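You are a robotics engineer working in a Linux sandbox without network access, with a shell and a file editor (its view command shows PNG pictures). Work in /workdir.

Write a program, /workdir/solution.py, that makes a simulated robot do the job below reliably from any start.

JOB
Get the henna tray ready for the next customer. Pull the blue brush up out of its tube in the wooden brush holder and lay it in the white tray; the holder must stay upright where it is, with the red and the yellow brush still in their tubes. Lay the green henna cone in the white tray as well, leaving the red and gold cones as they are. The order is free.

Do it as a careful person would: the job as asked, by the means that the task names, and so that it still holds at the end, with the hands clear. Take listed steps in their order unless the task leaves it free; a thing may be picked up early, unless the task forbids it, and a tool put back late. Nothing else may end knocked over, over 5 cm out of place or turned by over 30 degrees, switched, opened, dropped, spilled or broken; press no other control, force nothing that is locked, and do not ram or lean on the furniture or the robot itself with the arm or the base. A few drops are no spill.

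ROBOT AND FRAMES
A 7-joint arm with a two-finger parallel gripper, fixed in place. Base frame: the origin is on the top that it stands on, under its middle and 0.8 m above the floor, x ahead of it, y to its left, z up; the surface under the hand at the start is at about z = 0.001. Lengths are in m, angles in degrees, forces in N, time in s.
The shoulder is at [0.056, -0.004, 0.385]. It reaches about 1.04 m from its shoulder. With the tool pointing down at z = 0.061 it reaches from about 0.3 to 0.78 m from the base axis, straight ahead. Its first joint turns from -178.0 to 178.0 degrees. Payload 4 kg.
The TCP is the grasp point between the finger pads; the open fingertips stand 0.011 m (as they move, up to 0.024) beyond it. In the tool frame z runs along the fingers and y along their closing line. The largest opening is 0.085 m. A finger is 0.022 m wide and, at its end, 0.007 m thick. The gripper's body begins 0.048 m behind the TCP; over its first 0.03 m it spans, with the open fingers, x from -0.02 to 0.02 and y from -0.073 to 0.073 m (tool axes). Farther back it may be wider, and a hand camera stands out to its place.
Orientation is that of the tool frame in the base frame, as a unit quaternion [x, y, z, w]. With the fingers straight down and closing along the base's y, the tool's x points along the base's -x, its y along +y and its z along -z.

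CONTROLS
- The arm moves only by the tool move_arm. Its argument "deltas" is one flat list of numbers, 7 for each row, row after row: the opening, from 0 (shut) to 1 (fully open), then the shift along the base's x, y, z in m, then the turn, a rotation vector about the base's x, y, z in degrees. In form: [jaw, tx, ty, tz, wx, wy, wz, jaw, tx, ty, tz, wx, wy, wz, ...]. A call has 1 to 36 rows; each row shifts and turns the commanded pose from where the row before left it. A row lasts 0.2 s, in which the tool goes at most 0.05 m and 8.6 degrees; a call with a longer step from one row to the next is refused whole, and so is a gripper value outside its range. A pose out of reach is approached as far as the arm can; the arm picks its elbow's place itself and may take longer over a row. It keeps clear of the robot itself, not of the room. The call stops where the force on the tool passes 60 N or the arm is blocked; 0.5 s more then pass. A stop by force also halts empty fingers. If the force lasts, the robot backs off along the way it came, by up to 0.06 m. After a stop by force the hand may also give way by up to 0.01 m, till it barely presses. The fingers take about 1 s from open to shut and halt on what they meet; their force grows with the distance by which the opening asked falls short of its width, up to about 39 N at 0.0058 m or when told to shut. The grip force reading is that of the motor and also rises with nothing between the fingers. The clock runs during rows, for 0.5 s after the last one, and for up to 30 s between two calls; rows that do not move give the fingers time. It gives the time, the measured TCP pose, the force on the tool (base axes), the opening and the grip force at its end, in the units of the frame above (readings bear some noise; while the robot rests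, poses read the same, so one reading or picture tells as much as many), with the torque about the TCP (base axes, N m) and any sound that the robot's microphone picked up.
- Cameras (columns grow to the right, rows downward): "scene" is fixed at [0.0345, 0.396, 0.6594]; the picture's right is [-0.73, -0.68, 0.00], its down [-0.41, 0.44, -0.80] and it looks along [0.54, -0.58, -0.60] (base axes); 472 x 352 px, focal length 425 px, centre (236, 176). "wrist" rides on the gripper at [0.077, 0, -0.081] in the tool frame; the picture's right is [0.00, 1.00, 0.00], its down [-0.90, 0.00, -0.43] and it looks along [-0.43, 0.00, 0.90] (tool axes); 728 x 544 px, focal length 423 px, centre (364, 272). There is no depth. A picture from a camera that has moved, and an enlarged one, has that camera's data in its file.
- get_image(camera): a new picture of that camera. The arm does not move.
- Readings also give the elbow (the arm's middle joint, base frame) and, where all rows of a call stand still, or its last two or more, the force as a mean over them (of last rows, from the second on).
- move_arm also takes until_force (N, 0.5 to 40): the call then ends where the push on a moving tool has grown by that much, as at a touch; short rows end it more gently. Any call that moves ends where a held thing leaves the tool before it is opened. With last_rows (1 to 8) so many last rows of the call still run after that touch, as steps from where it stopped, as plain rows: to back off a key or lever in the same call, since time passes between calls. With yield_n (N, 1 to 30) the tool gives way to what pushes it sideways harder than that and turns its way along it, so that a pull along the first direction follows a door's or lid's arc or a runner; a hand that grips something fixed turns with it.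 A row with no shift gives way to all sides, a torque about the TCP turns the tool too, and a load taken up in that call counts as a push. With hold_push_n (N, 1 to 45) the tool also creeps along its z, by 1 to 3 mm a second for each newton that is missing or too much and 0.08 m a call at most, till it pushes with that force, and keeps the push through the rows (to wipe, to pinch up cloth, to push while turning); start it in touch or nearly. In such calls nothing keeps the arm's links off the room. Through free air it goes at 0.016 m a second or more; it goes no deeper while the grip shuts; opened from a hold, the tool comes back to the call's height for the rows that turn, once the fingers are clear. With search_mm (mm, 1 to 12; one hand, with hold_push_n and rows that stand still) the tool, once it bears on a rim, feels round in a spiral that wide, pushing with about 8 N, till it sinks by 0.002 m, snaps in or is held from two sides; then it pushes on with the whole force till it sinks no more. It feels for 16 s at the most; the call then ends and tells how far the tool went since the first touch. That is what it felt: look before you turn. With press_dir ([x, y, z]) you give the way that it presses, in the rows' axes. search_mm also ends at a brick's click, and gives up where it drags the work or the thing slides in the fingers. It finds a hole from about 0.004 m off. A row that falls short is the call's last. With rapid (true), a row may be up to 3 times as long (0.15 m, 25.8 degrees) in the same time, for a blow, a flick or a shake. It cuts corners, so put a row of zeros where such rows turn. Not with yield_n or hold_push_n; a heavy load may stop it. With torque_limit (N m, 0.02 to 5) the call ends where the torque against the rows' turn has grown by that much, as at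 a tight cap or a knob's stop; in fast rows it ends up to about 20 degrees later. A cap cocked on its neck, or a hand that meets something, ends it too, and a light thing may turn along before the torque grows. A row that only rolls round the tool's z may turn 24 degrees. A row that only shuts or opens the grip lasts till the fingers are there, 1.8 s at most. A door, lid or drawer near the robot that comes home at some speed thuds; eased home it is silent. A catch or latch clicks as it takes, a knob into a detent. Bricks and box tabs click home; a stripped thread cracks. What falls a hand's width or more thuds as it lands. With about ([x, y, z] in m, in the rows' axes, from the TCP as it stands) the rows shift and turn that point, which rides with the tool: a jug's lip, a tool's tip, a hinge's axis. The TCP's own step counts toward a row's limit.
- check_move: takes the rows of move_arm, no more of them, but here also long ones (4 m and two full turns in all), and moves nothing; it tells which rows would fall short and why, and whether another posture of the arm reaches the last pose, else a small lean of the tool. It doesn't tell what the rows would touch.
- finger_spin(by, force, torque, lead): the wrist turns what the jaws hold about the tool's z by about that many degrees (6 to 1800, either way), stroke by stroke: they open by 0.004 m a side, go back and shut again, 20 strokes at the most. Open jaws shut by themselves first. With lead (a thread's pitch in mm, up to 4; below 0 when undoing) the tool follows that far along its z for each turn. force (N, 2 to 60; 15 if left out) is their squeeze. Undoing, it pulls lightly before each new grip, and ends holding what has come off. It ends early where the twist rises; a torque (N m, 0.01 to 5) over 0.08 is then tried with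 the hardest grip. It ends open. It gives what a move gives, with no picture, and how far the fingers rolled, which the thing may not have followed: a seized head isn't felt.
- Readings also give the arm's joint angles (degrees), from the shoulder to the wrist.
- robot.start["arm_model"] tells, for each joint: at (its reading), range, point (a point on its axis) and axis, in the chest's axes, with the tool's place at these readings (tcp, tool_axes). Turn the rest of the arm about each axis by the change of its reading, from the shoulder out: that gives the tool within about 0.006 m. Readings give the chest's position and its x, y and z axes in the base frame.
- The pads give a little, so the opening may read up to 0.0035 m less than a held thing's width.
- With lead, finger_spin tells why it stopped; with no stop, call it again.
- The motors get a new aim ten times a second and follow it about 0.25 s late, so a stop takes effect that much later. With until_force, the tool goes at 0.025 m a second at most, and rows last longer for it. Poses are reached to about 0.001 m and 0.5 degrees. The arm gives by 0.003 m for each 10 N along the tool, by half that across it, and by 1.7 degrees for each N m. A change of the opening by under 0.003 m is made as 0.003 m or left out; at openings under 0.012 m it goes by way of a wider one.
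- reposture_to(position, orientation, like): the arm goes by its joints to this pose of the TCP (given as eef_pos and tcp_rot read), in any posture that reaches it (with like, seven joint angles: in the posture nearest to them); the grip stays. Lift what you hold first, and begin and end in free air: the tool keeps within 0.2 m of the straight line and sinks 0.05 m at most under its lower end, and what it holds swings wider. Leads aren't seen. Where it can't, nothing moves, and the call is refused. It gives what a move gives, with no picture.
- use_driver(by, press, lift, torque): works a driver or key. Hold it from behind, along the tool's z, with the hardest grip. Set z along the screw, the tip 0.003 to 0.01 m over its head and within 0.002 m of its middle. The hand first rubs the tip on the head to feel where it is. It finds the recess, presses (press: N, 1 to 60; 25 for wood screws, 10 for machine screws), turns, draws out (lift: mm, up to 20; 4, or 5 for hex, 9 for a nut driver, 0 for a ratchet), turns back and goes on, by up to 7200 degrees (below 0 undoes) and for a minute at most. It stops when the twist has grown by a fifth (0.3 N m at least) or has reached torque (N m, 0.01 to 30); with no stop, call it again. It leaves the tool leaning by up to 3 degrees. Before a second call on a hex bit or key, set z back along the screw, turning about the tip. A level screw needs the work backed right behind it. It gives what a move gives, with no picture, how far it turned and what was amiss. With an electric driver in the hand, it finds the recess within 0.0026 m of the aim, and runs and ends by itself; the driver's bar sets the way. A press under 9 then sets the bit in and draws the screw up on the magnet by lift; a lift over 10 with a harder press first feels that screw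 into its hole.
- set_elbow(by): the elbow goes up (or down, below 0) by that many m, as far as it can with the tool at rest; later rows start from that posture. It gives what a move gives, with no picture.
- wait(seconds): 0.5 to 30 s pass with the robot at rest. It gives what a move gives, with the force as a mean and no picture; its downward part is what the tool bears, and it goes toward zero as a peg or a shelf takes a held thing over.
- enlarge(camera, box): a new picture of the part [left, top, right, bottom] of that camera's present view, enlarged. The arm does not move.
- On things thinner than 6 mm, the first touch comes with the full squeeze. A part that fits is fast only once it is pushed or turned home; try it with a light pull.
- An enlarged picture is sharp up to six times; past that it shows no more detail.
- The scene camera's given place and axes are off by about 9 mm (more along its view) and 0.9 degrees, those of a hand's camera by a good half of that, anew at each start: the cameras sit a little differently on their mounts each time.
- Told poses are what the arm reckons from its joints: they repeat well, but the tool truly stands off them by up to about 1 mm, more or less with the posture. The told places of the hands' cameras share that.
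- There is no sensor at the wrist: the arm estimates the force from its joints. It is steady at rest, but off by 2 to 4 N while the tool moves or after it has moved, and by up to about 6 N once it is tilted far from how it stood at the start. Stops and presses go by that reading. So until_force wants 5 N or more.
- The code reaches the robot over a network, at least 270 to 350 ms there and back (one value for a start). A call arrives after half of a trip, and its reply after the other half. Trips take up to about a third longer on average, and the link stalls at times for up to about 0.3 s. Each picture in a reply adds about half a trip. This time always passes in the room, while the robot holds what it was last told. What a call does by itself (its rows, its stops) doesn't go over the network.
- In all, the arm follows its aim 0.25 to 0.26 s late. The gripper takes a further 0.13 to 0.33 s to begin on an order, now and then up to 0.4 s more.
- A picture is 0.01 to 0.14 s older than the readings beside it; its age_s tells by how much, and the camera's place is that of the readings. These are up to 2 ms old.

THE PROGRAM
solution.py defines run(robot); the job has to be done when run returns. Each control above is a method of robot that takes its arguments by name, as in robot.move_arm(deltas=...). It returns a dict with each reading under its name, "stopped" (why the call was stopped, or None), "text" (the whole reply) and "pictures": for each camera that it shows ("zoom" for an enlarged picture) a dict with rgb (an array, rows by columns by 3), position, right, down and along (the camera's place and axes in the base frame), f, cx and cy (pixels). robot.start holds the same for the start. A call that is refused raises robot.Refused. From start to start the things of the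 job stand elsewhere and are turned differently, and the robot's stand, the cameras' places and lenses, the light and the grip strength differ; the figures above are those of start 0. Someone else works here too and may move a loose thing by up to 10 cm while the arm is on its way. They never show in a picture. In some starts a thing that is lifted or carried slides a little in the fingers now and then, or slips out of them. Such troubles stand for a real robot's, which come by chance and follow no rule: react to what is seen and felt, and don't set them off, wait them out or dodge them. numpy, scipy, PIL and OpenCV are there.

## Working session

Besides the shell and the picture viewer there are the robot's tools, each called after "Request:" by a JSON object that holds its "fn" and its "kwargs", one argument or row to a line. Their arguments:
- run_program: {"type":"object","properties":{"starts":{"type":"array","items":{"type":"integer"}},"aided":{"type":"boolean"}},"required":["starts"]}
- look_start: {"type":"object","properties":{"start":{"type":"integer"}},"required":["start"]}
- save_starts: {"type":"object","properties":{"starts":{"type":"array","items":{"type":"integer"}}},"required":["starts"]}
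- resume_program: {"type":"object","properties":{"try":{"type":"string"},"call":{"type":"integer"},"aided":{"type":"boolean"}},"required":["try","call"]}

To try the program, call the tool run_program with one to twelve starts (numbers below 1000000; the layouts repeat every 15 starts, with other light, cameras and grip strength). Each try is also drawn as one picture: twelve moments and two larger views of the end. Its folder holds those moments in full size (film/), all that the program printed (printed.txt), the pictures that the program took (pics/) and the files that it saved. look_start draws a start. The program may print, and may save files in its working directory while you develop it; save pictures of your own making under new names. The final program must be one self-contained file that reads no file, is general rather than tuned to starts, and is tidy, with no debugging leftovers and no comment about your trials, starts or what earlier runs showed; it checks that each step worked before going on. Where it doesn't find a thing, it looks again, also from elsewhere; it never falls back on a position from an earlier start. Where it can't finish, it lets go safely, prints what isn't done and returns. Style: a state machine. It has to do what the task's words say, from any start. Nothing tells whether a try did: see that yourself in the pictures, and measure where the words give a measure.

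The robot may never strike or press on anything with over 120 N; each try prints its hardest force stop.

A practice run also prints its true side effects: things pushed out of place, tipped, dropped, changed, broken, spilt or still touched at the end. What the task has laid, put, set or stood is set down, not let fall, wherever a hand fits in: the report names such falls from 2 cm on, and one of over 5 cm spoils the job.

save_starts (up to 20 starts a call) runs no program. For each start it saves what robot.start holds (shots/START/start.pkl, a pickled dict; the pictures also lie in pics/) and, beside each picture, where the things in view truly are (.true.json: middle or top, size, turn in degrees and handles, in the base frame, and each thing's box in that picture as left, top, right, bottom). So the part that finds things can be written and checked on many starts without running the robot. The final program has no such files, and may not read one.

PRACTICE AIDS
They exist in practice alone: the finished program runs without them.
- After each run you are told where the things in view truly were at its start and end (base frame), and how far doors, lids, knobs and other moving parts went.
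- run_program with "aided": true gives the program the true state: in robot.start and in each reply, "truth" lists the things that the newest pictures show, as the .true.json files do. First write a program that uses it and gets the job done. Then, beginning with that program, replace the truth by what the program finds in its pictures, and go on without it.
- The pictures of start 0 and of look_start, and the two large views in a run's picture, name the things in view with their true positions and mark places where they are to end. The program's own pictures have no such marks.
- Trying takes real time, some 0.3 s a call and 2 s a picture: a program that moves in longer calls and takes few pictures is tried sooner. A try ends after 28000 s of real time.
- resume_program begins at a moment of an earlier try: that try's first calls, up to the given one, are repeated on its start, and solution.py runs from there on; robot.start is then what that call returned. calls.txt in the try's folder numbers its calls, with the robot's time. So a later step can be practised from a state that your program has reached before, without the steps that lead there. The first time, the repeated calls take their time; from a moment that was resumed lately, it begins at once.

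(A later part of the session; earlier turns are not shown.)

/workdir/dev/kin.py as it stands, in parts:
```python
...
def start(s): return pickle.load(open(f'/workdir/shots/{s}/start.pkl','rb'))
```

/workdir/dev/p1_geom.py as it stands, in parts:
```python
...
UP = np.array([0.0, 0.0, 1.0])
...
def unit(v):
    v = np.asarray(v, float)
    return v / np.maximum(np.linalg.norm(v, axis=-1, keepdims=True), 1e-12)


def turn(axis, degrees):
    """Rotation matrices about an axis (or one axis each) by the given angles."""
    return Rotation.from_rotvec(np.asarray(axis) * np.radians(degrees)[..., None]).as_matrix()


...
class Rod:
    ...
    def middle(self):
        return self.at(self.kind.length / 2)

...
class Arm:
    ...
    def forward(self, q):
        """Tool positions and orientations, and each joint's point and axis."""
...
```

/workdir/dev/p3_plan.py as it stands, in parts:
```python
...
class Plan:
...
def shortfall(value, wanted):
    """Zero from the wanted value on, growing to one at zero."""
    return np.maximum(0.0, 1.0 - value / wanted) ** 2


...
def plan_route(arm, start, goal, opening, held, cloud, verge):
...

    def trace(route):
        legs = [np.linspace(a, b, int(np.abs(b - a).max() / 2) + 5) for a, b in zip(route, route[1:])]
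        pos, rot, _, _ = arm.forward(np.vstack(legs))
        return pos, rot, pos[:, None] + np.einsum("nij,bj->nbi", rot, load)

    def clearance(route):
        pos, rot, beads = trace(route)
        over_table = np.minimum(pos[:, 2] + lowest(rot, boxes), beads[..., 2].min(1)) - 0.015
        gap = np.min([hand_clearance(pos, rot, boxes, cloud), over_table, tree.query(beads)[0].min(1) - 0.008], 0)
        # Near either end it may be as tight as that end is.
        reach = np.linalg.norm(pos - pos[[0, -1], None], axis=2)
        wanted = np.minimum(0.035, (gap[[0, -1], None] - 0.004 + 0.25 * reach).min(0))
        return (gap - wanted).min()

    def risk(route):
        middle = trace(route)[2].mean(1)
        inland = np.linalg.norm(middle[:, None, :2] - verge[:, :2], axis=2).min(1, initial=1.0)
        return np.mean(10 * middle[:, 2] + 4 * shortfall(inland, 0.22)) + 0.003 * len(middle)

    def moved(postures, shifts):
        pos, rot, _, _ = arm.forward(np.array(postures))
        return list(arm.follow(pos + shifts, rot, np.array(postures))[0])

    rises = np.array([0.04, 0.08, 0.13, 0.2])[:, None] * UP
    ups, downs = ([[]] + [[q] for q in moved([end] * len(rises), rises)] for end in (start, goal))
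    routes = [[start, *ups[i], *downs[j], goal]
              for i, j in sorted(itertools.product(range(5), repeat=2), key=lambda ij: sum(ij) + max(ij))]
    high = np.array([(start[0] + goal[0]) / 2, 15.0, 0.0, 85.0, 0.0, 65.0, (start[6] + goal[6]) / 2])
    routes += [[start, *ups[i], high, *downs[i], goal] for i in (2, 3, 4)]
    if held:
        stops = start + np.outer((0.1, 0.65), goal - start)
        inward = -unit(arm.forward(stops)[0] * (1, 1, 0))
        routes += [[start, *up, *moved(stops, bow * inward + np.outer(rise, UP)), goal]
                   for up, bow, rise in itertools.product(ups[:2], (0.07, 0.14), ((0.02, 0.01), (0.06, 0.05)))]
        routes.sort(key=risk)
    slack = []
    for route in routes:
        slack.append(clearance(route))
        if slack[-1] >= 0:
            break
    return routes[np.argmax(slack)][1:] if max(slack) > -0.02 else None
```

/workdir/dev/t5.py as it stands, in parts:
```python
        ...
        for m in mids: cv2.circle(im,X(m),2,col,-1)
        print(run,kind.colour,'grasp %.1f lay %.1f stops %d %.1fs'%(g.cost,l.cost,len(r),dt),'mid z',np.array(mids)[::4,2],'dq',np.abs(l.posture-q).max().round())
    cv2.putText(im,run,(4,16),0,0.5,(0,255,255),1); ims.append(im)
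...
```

View /workdir/dev/sheet.png

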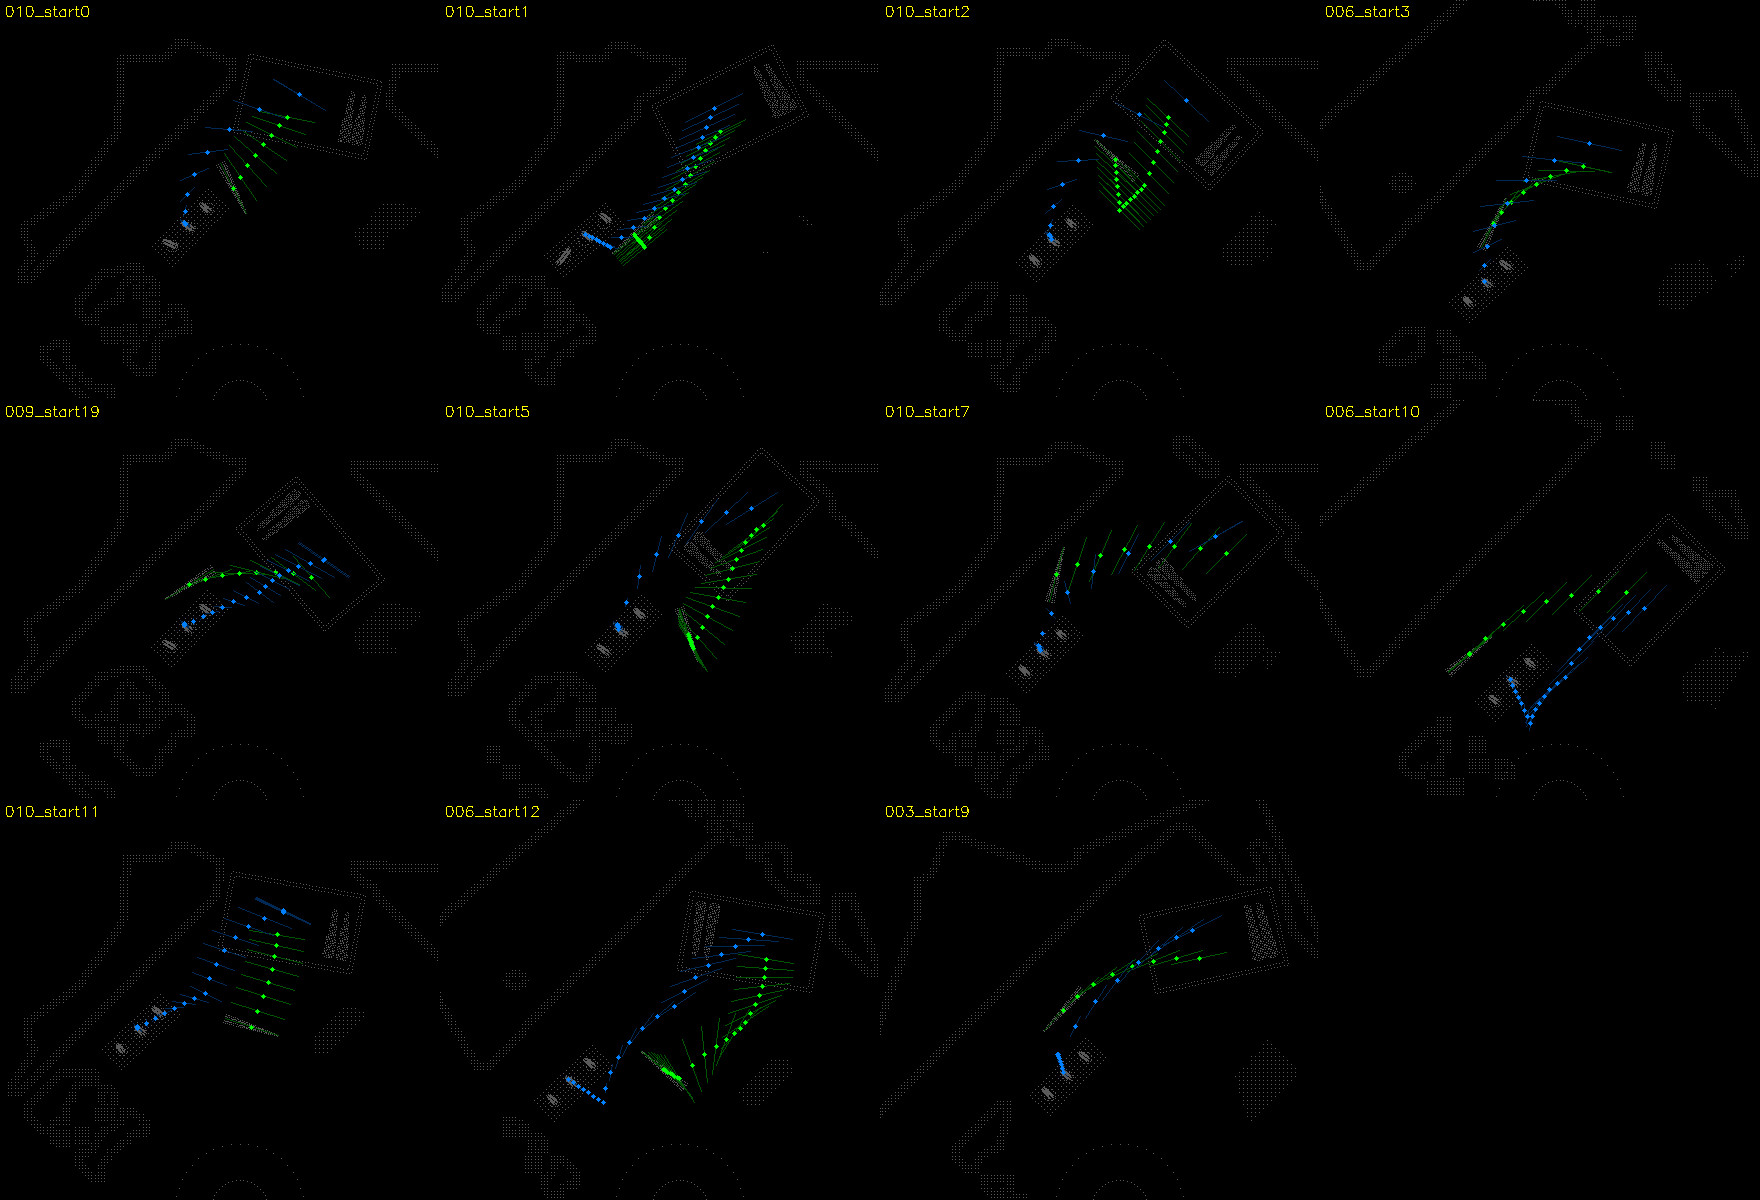

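```bash
cd /workdir; cat > dev/ed.py <<'E'
def sub(path,*pairs):
    p=open(path).read()
    for a,b in pairs:
        assert p.count(a)==1,(path,a,p.count(a)); p=p.replace(a,b)
    open(path,'w').write(p)
def between(path,a,b):
    p=open(path).read(); i=p.index(a); return p[i:p.index(b,i) if b else None]
E
python - <<'E'
exec(open('dev/ed.py').read())
f='dev/p3_plan.py'
sub(f,(between(f,'        stops = start + np.outer','        routes.sort(key=risk)'),'''        halfway = (start + goal) / 2
        inward = -unit(arm.forward(np.array([start, halfway]))[0] * (1, 1, 0))
        sidesteps = moved([start] * 4, 0.1 * turn(UP, np.array([-30, 0, 30, 60])) @ inward[0] + 0.02 * UP)
        bends = moved([halfway] * 3, np.outer((0.06, 0.13, 0.1), inward[1]) + np.outer((0.0, 0.0, 0.05), UP))
        routes += [[start, *first, *second, goal] for first in [[], ups[1]] + [[q] for q in sidesteps]
                   for second in [[]] + [[q] for q in bends]]
'''),
("        return np.mean(10 * middle[:, 2] + 4 * shortfall(inland, 0.22)) + 0.003 * len(middle)\n",
"""        length = np.linalg.norm(np.diff(middle, axis=0), axis=1).sum()
        return np.mean(10 * middle[:, 2] + 4 * shortfall(inland, 0.22)) + length
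"""))
E
python dev/t5.py 010_start0 010_start1 010_start2 006_start3 009_start19 010_start5 010_start7 006_start10 010_start11 006_start12 003_start9 | grep blue
```

```text
010_start0 blue grasp 1.7 lay 3.0 stops 3 1.3s mid z [0.18 0.26 0.31 0.18 0.15 0.13] dq 69.0
010_start1 blue grasp 1.8 lay 1.5 stops 3 1.1s mid z [0.18 0.3  0.38 0.19 0.14 0.12] dq 47.0
010_start2 blue grasp 1.7 lay 2.0 stops 3 1.4s mid z [0.18 0.3  0.38 0.22 0.15 0.13] dq 76.0
006_start3 blue grasp 1.6 lay 1.1 stops 3 1.3s mid z [0.18 0.23 0.26 0.15 0.13 0.11] dq 103.0
009_start19 blue grasp 1.7 lay 2.2 stops 4 1.8s mid z [0.18 0.26 0.31 0.34 0.39 0.29 0.24 0.16] dq 87.0
010_start5 blue grasp 1.7 lay 2.6 stops 2 0.7s mid z [0.18 0.2  0.2  0.15] dq 160.0
010_start7 blue grasp 1.7 lay 3.2 stops 3 2.0s mid z [0.18 0.3  0.38 0.18 0.15 0.13] dq 101.0
006_start10 blue grasp 1.2 lay 1.6 stops 3 2.2s mid z [0.18 0.28 0.36 0.27 0.23 0.16] dq 137.0
010_start11 blue grasp 1.7 lay 2.0 stops 4 1.7s mid z [0.18 0.26 0.31 0.35 0.39 0.31 0.24 0.17] dq 77.0
006_start12 blue grasp 1.7 lay 2.5 stops 3 0.8s mid z [0.18 0.2  0.2  0.2  0.19 0.15] dq 164.0
003_start9 blue grasp 1.6 lay 1.2 stops 2 1.6s mid z [0.18 0.28 0.35 0.19] dq 101.0
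```

View /workdir/dev/sheet.png

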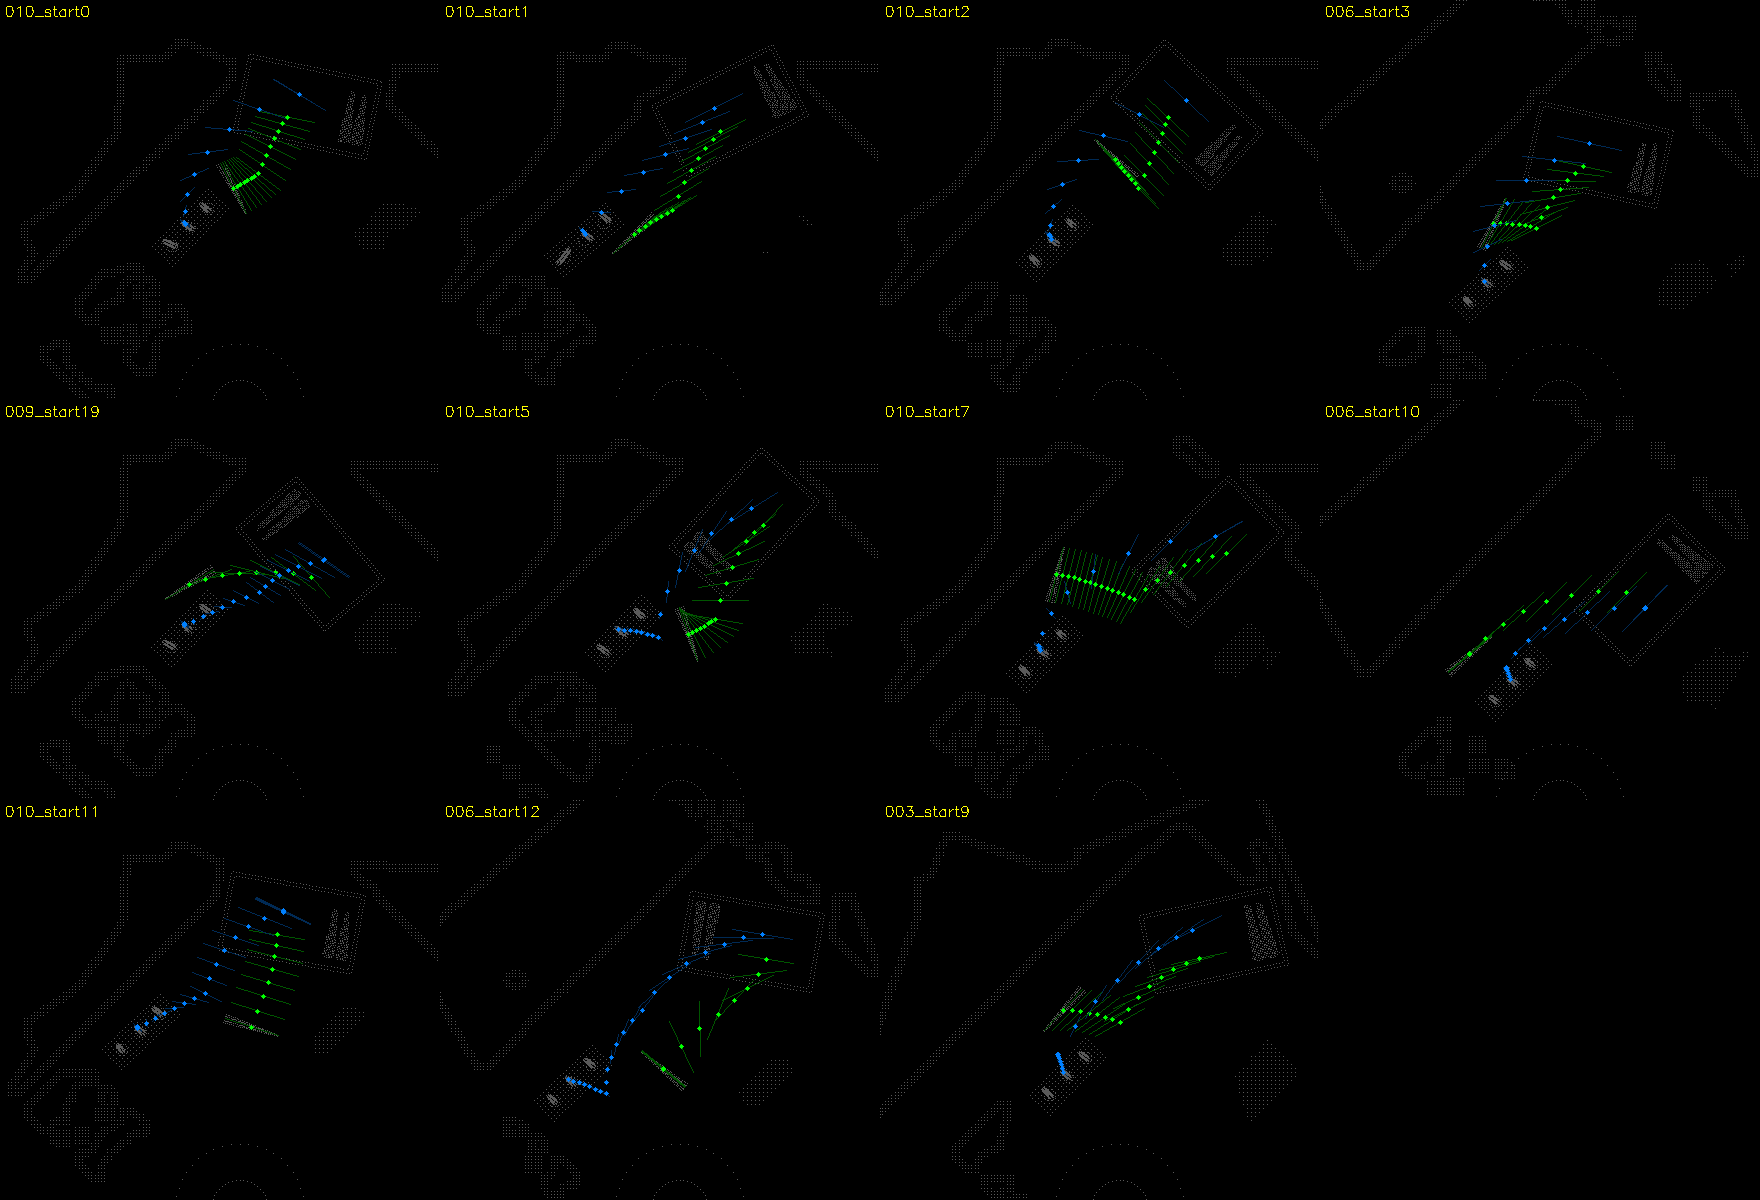

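```bash
cd /workdir; sed -e "s/^exec(open('dev\/tv.py').*/&\nexec(open('dev\/p3_plan.py').read().replace('        return (gap - wanted).min()','        k=(gap-wanted).argmin(); DB.append((len(route),round(risk(route),1),round(1000*(gap-wanted)[k]),k,len(gap),[round(1000*x[k]) for x in (hand_clearance(pos, rot, boxes, cloud), over_table, tree.query(beads)[0].min(1) - 0.008)])); return (gap - wanted).min()')); DB=[]/" -e "s/^        print(run,kind.colour/        print(*DB[:14],sep='\\\\n') if kind is BRUSH else 0; DB.clear(); print(run,kind.colour/" dev/t5.py > dev/t5b.py; python dev/t5b.py 010_start0 010_start7 | sed 's/np.float64//g;s/np.int64//g'
```

```text
010_start0 green grasp 0.4 lay 0.9 stops 2 0.3s mid z [0.07 0.07 0.08 0.09] dq 68.0
(3, (2.1), -42, (14), 59, [0, 21, -7])
(4, (2.3), -41, (35), 68, [17, 5, -6])
(3, (2.3), -41, (13), 50, [1, 24, -6])
(4, (2.3), -41, (33), 66, [17, 5, -6])
(3, (2.4), -40, (23), 53, [36, 47, -5])
(3, (2.4), -40, (20), 53, [10, 56, -5])
(4, (2.4), -41, (39), 72, [17, 5, -6])
(4, (2.4), -41, (26), 60, [4, 22, -6])
(4, (2.5), -41, (20), 57, [1, 40, -6])
(4, (2.5), -40, (32), 64, [15, 57, -5])
(4, (2.6), -42, (30), 63, [0, 20, -7])
(4, (2.6), -40, (27), 60, [10, 58, -5])
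(4, (2.6), -41, (41), 74, [17, 5, -6])
(3, (2.6), -42, (29), 58, [5, 41, -7])
010_start0 blue grasp 1.7 lay 3.0 stops 3 2.5s mid z [0.18 0.26 0.31 0.18 0.15 0.13] dq 69.0
010_start7 green grasp 0.2 lay 0.3 stops 3 0.4s mid z [0.07 0.08 0.09 0.08 0.08 0.08] dq 42.0
(3, (1.7), -51, (37), 60, [25, -16, 55])
(3, (1.8), -49, (36), 59, [33, -14, 60])
(2, (1.9), -51, (32), 55, [50, -16, 41])
(2, (1.9), -51, (32), 55, [50, -16, 41])
(4, (1.9), -51, (50), 73, [25, -16, 55])
(3, (2.0), -40, (16), 60, [18, 48, -5])
(4, (2.0), -49, (50), 73, [33, -14, 60])
(3, (2.0), -39, (47), 69, [50, 3, -4])
(4, (2.0), -51, (46), 69, [25, -16, 55])
(4, (2.1), -49, (45), 68, [33, -14, 60])
(4, (2.1), -51, (49), 72, [25, -16, 55])
(4, (2.1), -49, (48), 71, [33, -14, 60])
(4, (2.1), -36, (56), 73, [50, 21, -1])
(3, (2.1), -41, (49), 67, [50, 2, -6])
010_start7 blue grasp 1.7 lay 3.2 stops 3 4.3s mid z [0.18 0.3  0.38 0.18 0.15 0.13] dq 101.0
```

```bash
cd /workdir; python - <<'E'
exec(open('dev/ed.py').read())
f='dev/p3_plan.py'
sub(f,(between(f,'        halfway = (start + goal) / 2','        routes.sort(key=risk)'),'''        inward = -unit(arm.forward(start[None])[0][0] * (1, 1, 0))
        sidesteps = moved([start] * 4, 0.11 * turn(UP, np.array([-30, 0, 30, 55])) @ inward + 0.02 * UP)
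        for first in [[], ups[1], ups[2]] + [[q] for q in sidesteps]:
            postures = np.linspace([start, *first][-1], goal, 5)
            beads = place(postures)[2]
            course = np.column_stack([beads[..., :2].mean(1), beads[..., 2].min(1)])
            straight = np.linspace(course[0], course[-1], 5) - course
            bulge = np.array([[0.0], [0.8], [1.0], [0.8], [0.0]])
            for bow, rise in ((0.0, 0.01), (0.05, 0.01), (0.1, 0.02), (0.03, 0.05)):
                shifts = straight + bulge * (rise * UP - bow * unit(course * (1, 1, 0)))
                routes.append([start, *first, *moved(postures[1:-1], shifts[1:-1]), goal])
'''),
(between(f,'    def trace(route):','    def clearance'),'''    def place(postures):
        pos, rot, _, _ = arm.forward(postures)
        return pos, rot, pos[:, None] + np.einsum("nij,bj->nbi", rot, load)

    def trace(route):
        return place(np.vstack([np.linspace(a, b, int(np.abs(b - a).max() / 2) + 4) for a, b in zip(route, route[1:])]))

'''),("shortfall(inland, 0.22)) + length","shortfall(inland, 0.22)) + length + 0.04 * len(route)"))
E
python dev/t5.py 010_start0 010_start1 010_start2 006_start3 009_start19 010_start5 010_start7 006_start10 010_start11 006_start12 003_start9
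```

```text
010_start0 green grasp 0.4 lay 0.9 stops 1 0.5s mid z [0.07 0.08] dq 68.0
010_start0 blue grasp 1.7 lay 3.0 stops 5 0.5s mid z [0.18 0.2  0.2  0.2  0.2  0.19 0.18 0.16 0.15 0.12] dq 69.0
010_start1 green grasp 0.4 lay 0.4 stops 4 0.4s mid z [0.07 0.08 0.08 0.09 0.09 0.09 0.09 0.09] dq 60.0
010_start1 blue grasp 1.8 lay 1.5 stops 4 0.4s mid z [0.18 0.18 0.19 0.17 0.17 0.15 0.14 0.12] dq 47.0
010_start2 green grasp 0.2 lay 0.4 stops 4 0.4s mid z [0.07 0.08 0.08 0.09 0.09 0.09 0.1  0.09] dq 32.0
010_start2 blue grasp 1.7 lay 2.0 stops 5 0.5s mid z [0.18 0.2  0.2  0.2  0.2  0.19 0.18 0.16 0.15 0.13] dq 76.0
006_start3 green grasp 0.9 lay 0.3 stops 4 0.6s mid z [0.07 0.08 0.08 0.09 0.09 0.09 0.09 0.09] dq 63.0
006_start3 blue grasp 1.6 lay 1.1 stops 5 0.6s mid z [0.18 0.2  0.2  0.2  0.19 0.18 0.17 0.14 0.13 0.11] dq 103.0
009_start19 green grasp 2.1 lay 0.4 stops 4 0.5s mid z [0.07 0.07 0.08 0.08 0.09 0.09 0.09 0.09] dq 49.0
009_start19 blue grasp 1.7 lay 2.2 stops 5 0.7s mid z [0.18 0.2  0.2  0.2  0.2  0.19 0.18 0.16 0.15 0.12] dq 87.0
010_start5 green grasp 0.4 lay 0.7 stops 4 0.7s mid z [0.07 0.07 0.08 0.09 0.09 0.09 0.09 0.09] dq 143.0
010_start5 blue grasp 1.7 lay 2.6 stops 5 0.8s mid z [0.18 0.2  0.2  0.2  0.2  0.18 0.17 0.16 0.14 0.12] dq 160.0
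010_start7 green grasp 0.2 lay 0.3 stops 4 0.6s mid z [0.07 0.08 0.08 0.09 0.09 0.09 0.09 0.09] dq 42.0
010_start7 blue grasp 1.7 lay 3.2 stops 5 0.7s mid z [0.18 0.2  0.2  0.2  0.2  0.19 0.18 0.16 0.15 0.12] dq 101.0
006_start10 green grasp 0.6 lay 0.3 stops 3 1.4s mid z [0.07 0.11 0.15 0.14 0.13 0.11] dq 60.0
006_start10 blue grasp 1.2 lay 1.6 stops 5 0.8s mid z [0.18 0.2  0.2  0.2  0.19 0.17 0.16 0.14 0.13 0.11] dq 137.0
010_start11 green grasp 0.6 lay 0.3 stops 1 0.4s mid z [0.07 0.07] dq 58.0
010_start11 blue grasp 1.7 lay 2.0 stops 5 0.5s mid z [0.18 0.2  0.2  0.2  0.21 0.19 0.19 0.17 0.16 0.13] dq 77.0
006_start12 green grasp 1.0 lay 0.4 stops 2 0.5s mid z [0.07 0.09 0.11 0.08] dq 79.0
006_start12 blue grasp 1.7 lay 2.5 stops 5 0.8s mid z [0.18 0.2  0.2  0.2  0.2  0.18 0.17 0.16 0.14 0.13] dq 164.0
003_start9 green grasp 0.2 lay 0.2 stops 1 0.4s mid z [0.07 0.08] dq 39.0
003_start9 blue grasp 1.6 lay 1.2 stops 5 0.8s mid z [0.18 0.2  0.2  0.19 0.19 0.17 0.16 0.14 0.13 0.11] dq 101.0
```

View /workdir/dev/sheet.png

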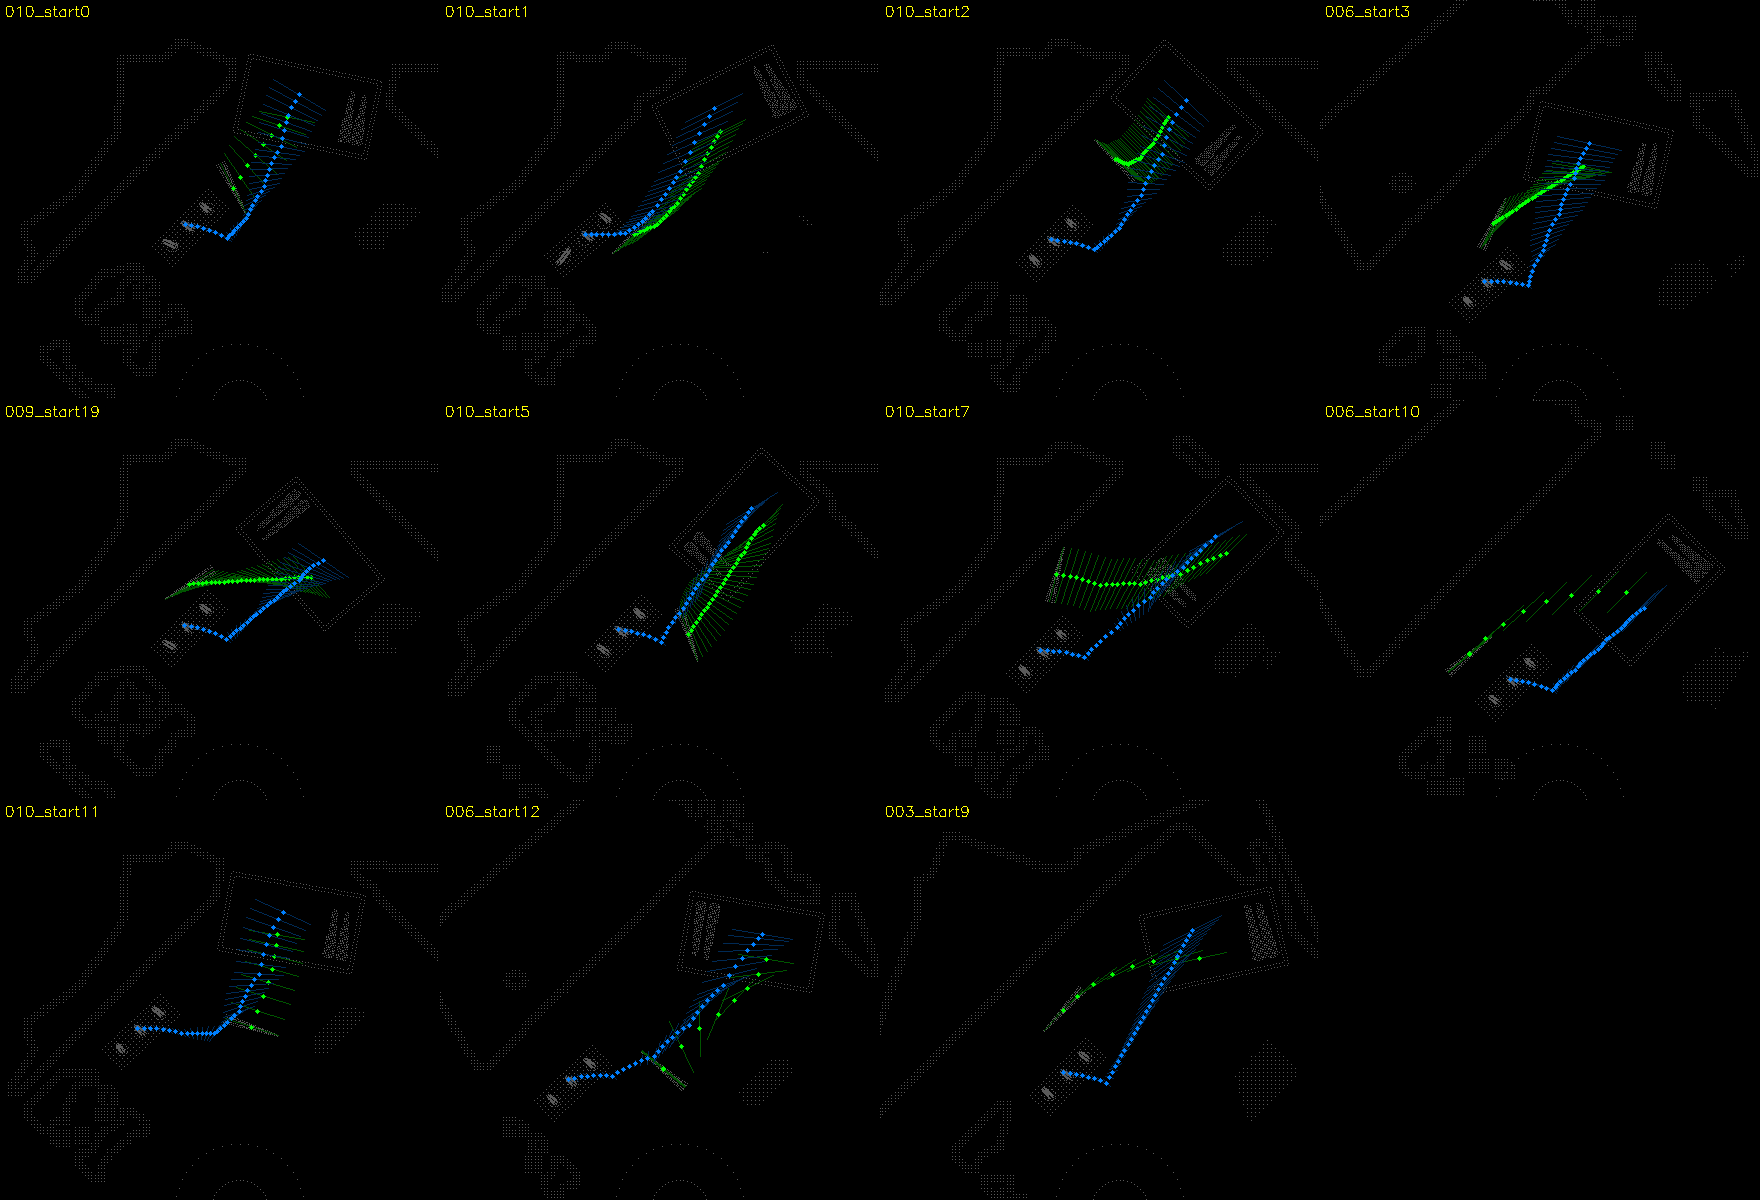

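```bash
cd /workdir; ls dev; wc -l dev/p*.py; cat dev/build.sh; cat dev/p0_head.py dev/p1_geom.py
```

```text
build.sh
cal.py
cal2.py
cal3.py
col.py
ed.py
exp1.py
exp2.py
exp3.py
exp4.py
exp5.py
fh.py
fing.py
g.png
g.py
kin.py
m_scene0.png
m_scene1.png
m_wrist0.png
m_wrist1.png
mc.py
mont.py
ov.py
p0_head.py
p1_geom.py
p2_vision.py
p3_plan.py
p4_job.py
p5_dev.py
sheet.png
sheet.py
t1.py
t2.py
t3.py
t4.py
t5.py
t5b.py
ta.py
th.py
th2.py
th3.py
th4.py
truthworld.py
tv.py
views.py
x_drag.py
    6 dev/p0_head.py
  284 dev/p1_geom.py
  502 dev/p2_vision.py
  266 dev/p3_plan.py
  309 dev/p4_job.py
   41 dev/p5_dev.py
 1408 total
#!/bin/sh
cd /workdir/dev; cat p0_head.py p1_geom.py p2_vision.py p3_plan.py p4_job.py "$@" > ../solution.py; cd ..; python -m py_compile solution.py && wc solution.py; rm -rf __pycache__
"""Lay the green henna cone and the blue brush in the white tray.

The hand's camera finds the things by their colours and outlines, a planner picks grasps and laying
places that the arm reaches with the hand clear of the rest, and the state machine in Job carries
them out, looking and feeling after each step. Lengths are in m, angles in degrees.
"""
import itertools

import cv2
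import numpy as np
from scipy.optimize import least_squares
from scipy.spatial import cKDTree
from scipy.spatial.transform import Rotation

UP = np.array([0.0, 0.0, 1.0])

# Sizes of the things, in m.
TRAY_OUTER = np.array([0.170, 0.100])
TRAY_INNER = np.array([0.161, 0.091])
TRAY_FLOOR, TRAY_RIM = 0.006, 0.030
HOLDER_HALF = np.array([0.100, 0.035])
TUBE_FOOT, TUBE_TOP, TUBE_RADIUS, TUBE_SPACING = 0.012, 0.075, 0.014, 0.065
CARD_HEIGHT, BOOK_HEIGHT = 0.10, 0.014

FULL_OPENING = 0.085
PAD_DEPTH = 0.011      # how far beyond the TCP a rod's axis is taken
TIP_GAP = 0.002        # left between the fingertips and the ground
RELEASE_GAP = 0.014    # how much the fingers open to let go
DRAG = 0.025           # how far the fingertips go to roll a rod clear


# ---------------------------------------------------------------- geometry

def unit(v):
    v = np.asarray(v, float)
    return v / np.maximum(np.linalg.norm(v, axis=-1, keepdims=True), 1e-12)


def turn(axis, degrees):
    """Rotation matrices about an axis (or one axis each) by the given angles."""
    return Rotation.from_rotvec(np.asarray(axis) * np.radians(degrees)[..., None]).as_matrix()


def apply(rot, v):
    return (rot @ np.asarray(v)[..., None])[..., 0]


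def combos(*axes):
    """Every combination of the given values, as one array for each axis."""
    return [g.ravel() for g in np.meshgrid(*[np.asarray(a, float) for a in axes], indexing="ij")]


def tool_pose(reading):
    return np.array(reading["eef_pos"]), Rotation.from_quat(reading["tcp_rot"]).as_matrix()


def thin_out(points, cell):
    """One point for each occupied cell of a grid."""
    if len(points) == 0:
        return points
    return points[np.unique(np.round(points / cell).astype(int), axis=0, return_index=True)[1]]


class Kind:
    """A rod-like thing: its length, how much of that bears its colour, its radius at head and tail."""

    def __init__(self, name, colour, length, painted, radii, holds=()):
        self.name, self.colour = name, colour
        self.length, self.painted, self.radii, self.girth = length, painted, radii, 2 * max(radii)
        self.holds = holds    # where it may be held when it lies, from the head, best first

    def radius(self, s):
        return np.interp(s, (0.0, self.length), self.radii)


CONE = Kind("green cone", "green", 0.140, 0.140, (0.0112, 0.0015),
            holds=(0.048, 0.04, 0.056, 0.03, 0.066, 0.02, 0.078, 0.01, 0.09))
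BRUSH = Kind("blue brush", "blue", 0.170, 0.119, (0.005, 0.0062),
             holds=(0.075, 0.06, 0.09, 0.045, 0.105, 0.03, 0.12, 0.015, 0.135))
OTHER_BRUSHES = [Kind(colour + " brush", colour, BRUSH.length, BRUSH.painted, BRUSH.radii)
                 for colour in ("red", "yellow")]


class Rod:
    """A thing of some Kind, with the middle of its head and its direction to the tail."""

    def __init__(self, kind, head, way):
        self.kind, self.head, self.way = kind, np.asarray(head, float), unit(way)

    def at(self, s):
        return self.head + np.asarray(s)[..., None] * self.way

    def beads(self, count=18):
        """Points along the axis and the radius at each."""
        s = np.linspace(0.0, self.kind.length, count)
        return self.at(s), self.kind.radius(s)

    def rings(self, s, count):
        """Points on the surface, in rings round the axis."""
        side = unit(np.cross(self.way, np.eye(3)[np.argmin(np.abs(self.way))]))
        angles = np.linspace(0.0, 2 * np.pi, count, endpoint=False)[:, None]
        ring = np.cos(angles) * side + np.sin(angles) * np.cross(self.way, side)
        return (self.at(s)[:, None] + self.kind.radius(s)[:, None, None] * ring).reshape(-1, 3)

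    def skin(self):
        return self.rings(np.linspace(0.0, self.kind.length, 30), 6)

    def painted(self):
        """The length that shows its colour; a tube hides the rest."""
        if self.stands() and self.ends()[1, 2] < 2 * TUBE_FOOT:
            return self.kind.length - TUBE_TOP + TUBE_FOOT
        return self.kind.painted

    def ends(self):
        return self.at((0.0, self.kind.length))

    def middle(self):
        return self.at(self.kind.length / 2)

    def stands(self):
        return self.way[2] < -0.8

    def apart(self, other):
        """How far the ends are from those of another rod."""
        return np.linalg.norm(self.ends() - other.ends(), axis=1).max()

    def seen_from(self, pos, rot):
        return Rod(self.kind, (self.head - pos) @ rot, self.way @ rot)

    def carried_to(self, pos, rot):
        return Rod(self.kind, pos + rot @ self.head, rot @ self.way)


class Tray:
    def __init__(self, x, y, yaw):
        self.pose = np.array([x, y, yaw], float)
        self.centre = np.array([x, y, 0.0])
        self.rot = turn(UP, yaw)

    def to_base(self, points):
        return points @ self.rot.T + self.centre

    def room(self, points):
        """How far inside the walls the points are (below zero: outside)."""
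        return (TRAY_INNER - np.abs(((points - self.centre) @ self.rot)[..., :2])).min(-1)

    def outline(self, half, z, step):
        """Points round a rectangle of the tray, short of its corners, and their outward normals."""
        points, normals = [], []
        for i, sign in itertools.product((0, 1), (-1, 1)):
            reach = half[1 - i] - step / 2
            side = np.full((int(2 * reach / step) + 1, 3), float(z))
            side[:, i], side[:, 1 - i] = sign * half[i], np.linspace(-reach, reach, len(side))
            points.append(side)
            normals.append(np.tile(sign * np.eye(3)[i], (len(side), 1)))
        return self.to_base(np.vstack(points)), np.vstack(normals) @ self.rot.T

    def walls(self):
        return np.vstack([self.outline(half, z, 0.008)[0]
                          for half in (TRAY_INNER, TRAY_OUTER) for z in (TRAY_RIM, TRAY_RIM / 2)])


# ---------------------------------------------------------------- the arm and the hand

class Arm:
    """Kinematics from the robot's own model, for many postures at once; angles in degrees."""

    def __init__(self, start):
        model = start["arm_model"]
        chest, origin = np.array(start["chest axes"]).T, np.array(start["chest position"])
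        self.at = np.array(model["at"])
        # Within these bounds the elbow stays up and the wrist does not fold over.
        self.low = np.maximum(np.array(model["range"])[:, 0], (-120, -12, -90, 0, -115, 5, -180))
        self.high = np.minimum(np.array(model["range"])[:, 1], (120, 180, 90, 180, 115, 180, 180))
        self.points = np.array(model["point"]) @ chest.T + origin
        self.axes = unit(np.array(model["axis"]) @ chest.T)
        self.tcp, self.rot = tool_pose(start)
        self.shoulder = np.array([*self.points[0, :2], self.points[1, 2]])
        self.hand_length = np.linalg.norm(self.tcp - self.points[5])

    def forward(self, q):
        """Tool positions and orientations, and each joint's point and axis."""
        rot, shift = np.tile(np.eye(3), (len(q), 1, 1)), np.zeros((len(q), 3))
        points, axes = [], []
        for i in range(7):
            points.append(rot @ self.points[i] + shift)
            axes.append(rot @ self.axes[i])
            rot = rot @ turn(self.axes[i], q[:, i] - self.at[i])
            shift = points[-1] - rot @ self.points[i]
        return rot @ self.tcp + shift, rot @ self.rot, np.stack(points, 1), np.stack(axes, 1)

    def follow(self, pos, rot, q, steps=16):
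        """Postures near q for the poses, and their margin to the joints' ends (-1: not reached)."""
        middle, half = (self.low + self.high) / 2, (self.high - self.low) / 2
        for left in range(steps, -1, -1):
            tcp, tool, points, axes = self.forward(q)
            twist = Rotation.from_matrix(rot @ tool.transpose(0, 2, 1)).as_rotvec()
            error = np.hstack([pos - tcp, 0.3 * twist])
            if left == 0:
                break
            jac = np.concatenate([np.cross(axes, tcp[:, None] - points), 0.3 * axes], 2)
            used = (q - middle) / half
            ease = -(0.3 * used ** 5 + np.array([0, 0, 0.1, 0, 0.02, 0, 0]) * used) * (left > 6)
            gram = jac.transpose(0, 2, 1) @ jac + 1e-3 * np.eye(6)
            wanted = error - apply(jac.transpose(0, 2, 1), ease)
            step = apply(jac, np.linalg.solve(gram, wanted[..., None])[..., 0]) + ease
            step /= np.maximum(1.0, np.abs(step).max(1, keepdims=True) / 0.4)
            q = np.clip(q + np.degrees(step), self.low, self.high)
        margin = np.minimum(q - self.low, self.high - q).min(1)
        good = (np.linalg.norm(error, axis=1) < 0.002) & (points[:, 3, 2] > 0.4)
        return q, np.where(good, margin, -1.0)

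    def solve(self, pos, rot):
        """The elbow-up posture with the widest margin for each pose."""
        wrist = self.wrist(pos, rot)
        seeds = np.tile([0.0, 35.0, 0.0, 90.0, 0.0, 50.0, 0.0], (3, len(pos), 1))
        seeds[..., 0] = np.degrees(np.arctan2(wrist[:, 1], wrist[:, 0]))
        seeds[1, :, 6], seeds[2, :, 6] = -120.0, 120.0
        q, margin = self.follow(np.tile(pos, (3, 1)), np.tile(rot, (3, 1, 1)), seeds.reshape(-1, 7), 36)
        q, margin = q.reshape(seeds.shape), margin.reshape(3, -1)
        best, each = margin.argmax(0), np.arange(len(pos))
        return q[best, each], margin[best, each]

    def wrist(self, pos, rot):
        """The wrist's place from the shoulder."""
        return pos - self.hand_length * rot[:, :, 2] - self.shoulder

    def stretch(self, pos, rot):
        """Zero where the wrist is comfortably within reach, one at the ends of its range."""
        distance = np.linalg.norm(self.wrist(pos, rot), axis=1)
        return np.maximum(0.0, np.maximum((distance - 0.66) / 0.062, (0.34 - distance) / 0.07))


def fingertip(opening):
    """How far the fingertips stand beyond the TCP."""
    return 0.024 - 0.0572 + np.sqrt(0.0572 ** 2 - (opening / 2 - 0.006) ** 2)


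def hand_boxes(opening):
    """The hand as boxes in the tool frame (box, low or high corner, axis); the pads come first."""
    h, tip = opening / 2, fingertip(opening)
    finger = [((-0.011, h, tip - 0.020), (0.011, h + 0.008, tip)),
              ((-0.0135, h, tip - 0.040), (0.0135, h + 0.016, tip - 0.020)),
              ((-0.020, h, tip - 0.062), (0.020, h + 0.033, tip - 0.040))]
    boxes = []
    for low, high in finger:
        boxes += [(low, high), ((low[0], -high[1], low[2]), (high[0], -low[1], high[2]))]
    width = min(h + 0.040, 0.073)
    boxes += [((-0.020, -width, -0.050), (0.020, width, tip - 0.062)),
              ((-0.020, -0.073, -0.100), (0.020, 0.073, -0.050)),
              ((-0.040, -0.042, -0.140), (0.040, 0.042, -0.080)),
              ((-0.057, -0.020, -0.125), (0.100, 0.020, -0.077)),
              ((0.030, -0.048, -0.175), (0.083, 0.048, -0.125)),
              ((-0.050, -0.050, -0.360), (0.050, 0.050, -0.140))]
    return np.sort(np.array(boxes), axis=1)


def pinch(held):
    """Where along a rod, given in the tool frame, the pads have it."""
    return (PAD_DEPTH * UP - held.head) @ held.way


def box_corners(boxes):
    picks = np.array(list(itertools.product((0, 1), repeat=3)))
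    return boxes[:, picks, np.arange(3)]


def lowest(rot, boxes):
    """Height of the boxes' lowest corner over the TCP, for each orientation."""
    return (rot[:, 2] @ box_corners(boxes).reshape(-1, 3).T).min(1)


def hand_clearance(pos, rot, boxes, cloud):
    """Least distance between the hand and a cloud of points, for each pose (0.05 at the most)."""
    result = np.full(len(pos), 0.05)
    centres, halves = boxes.mean(1), (boxes[:, 1] - boxes[:, 0]) / 2
    for i in range(len(pos)):
        local = (cloud - pos[i]) @ rot[i]
        local = local[(np.abs(local[:, :2]).max(1) < 0.15) & (local[:, 2] < 0.08)]
        if len(local):
            outside = np.maximum(np.abs(local[:, None] - centres) - halves, 0.0)
            result[i] = min(0.05, np.sqrt((outside ** 2).sum(2).min()))
    return result


def foot_points():
    """Points on the robot's own foot."""
    angle, z = combos(np.radians(np.arange(0, 360, 8)), np.arange(0.0, 0.5, 0.02))
    radius = np.where(z < 0.11, 0.16, 0.07)
    return np.stack([0.03 + radius * np.cos(angle), radius * np.sin(angle), z], 1)
```

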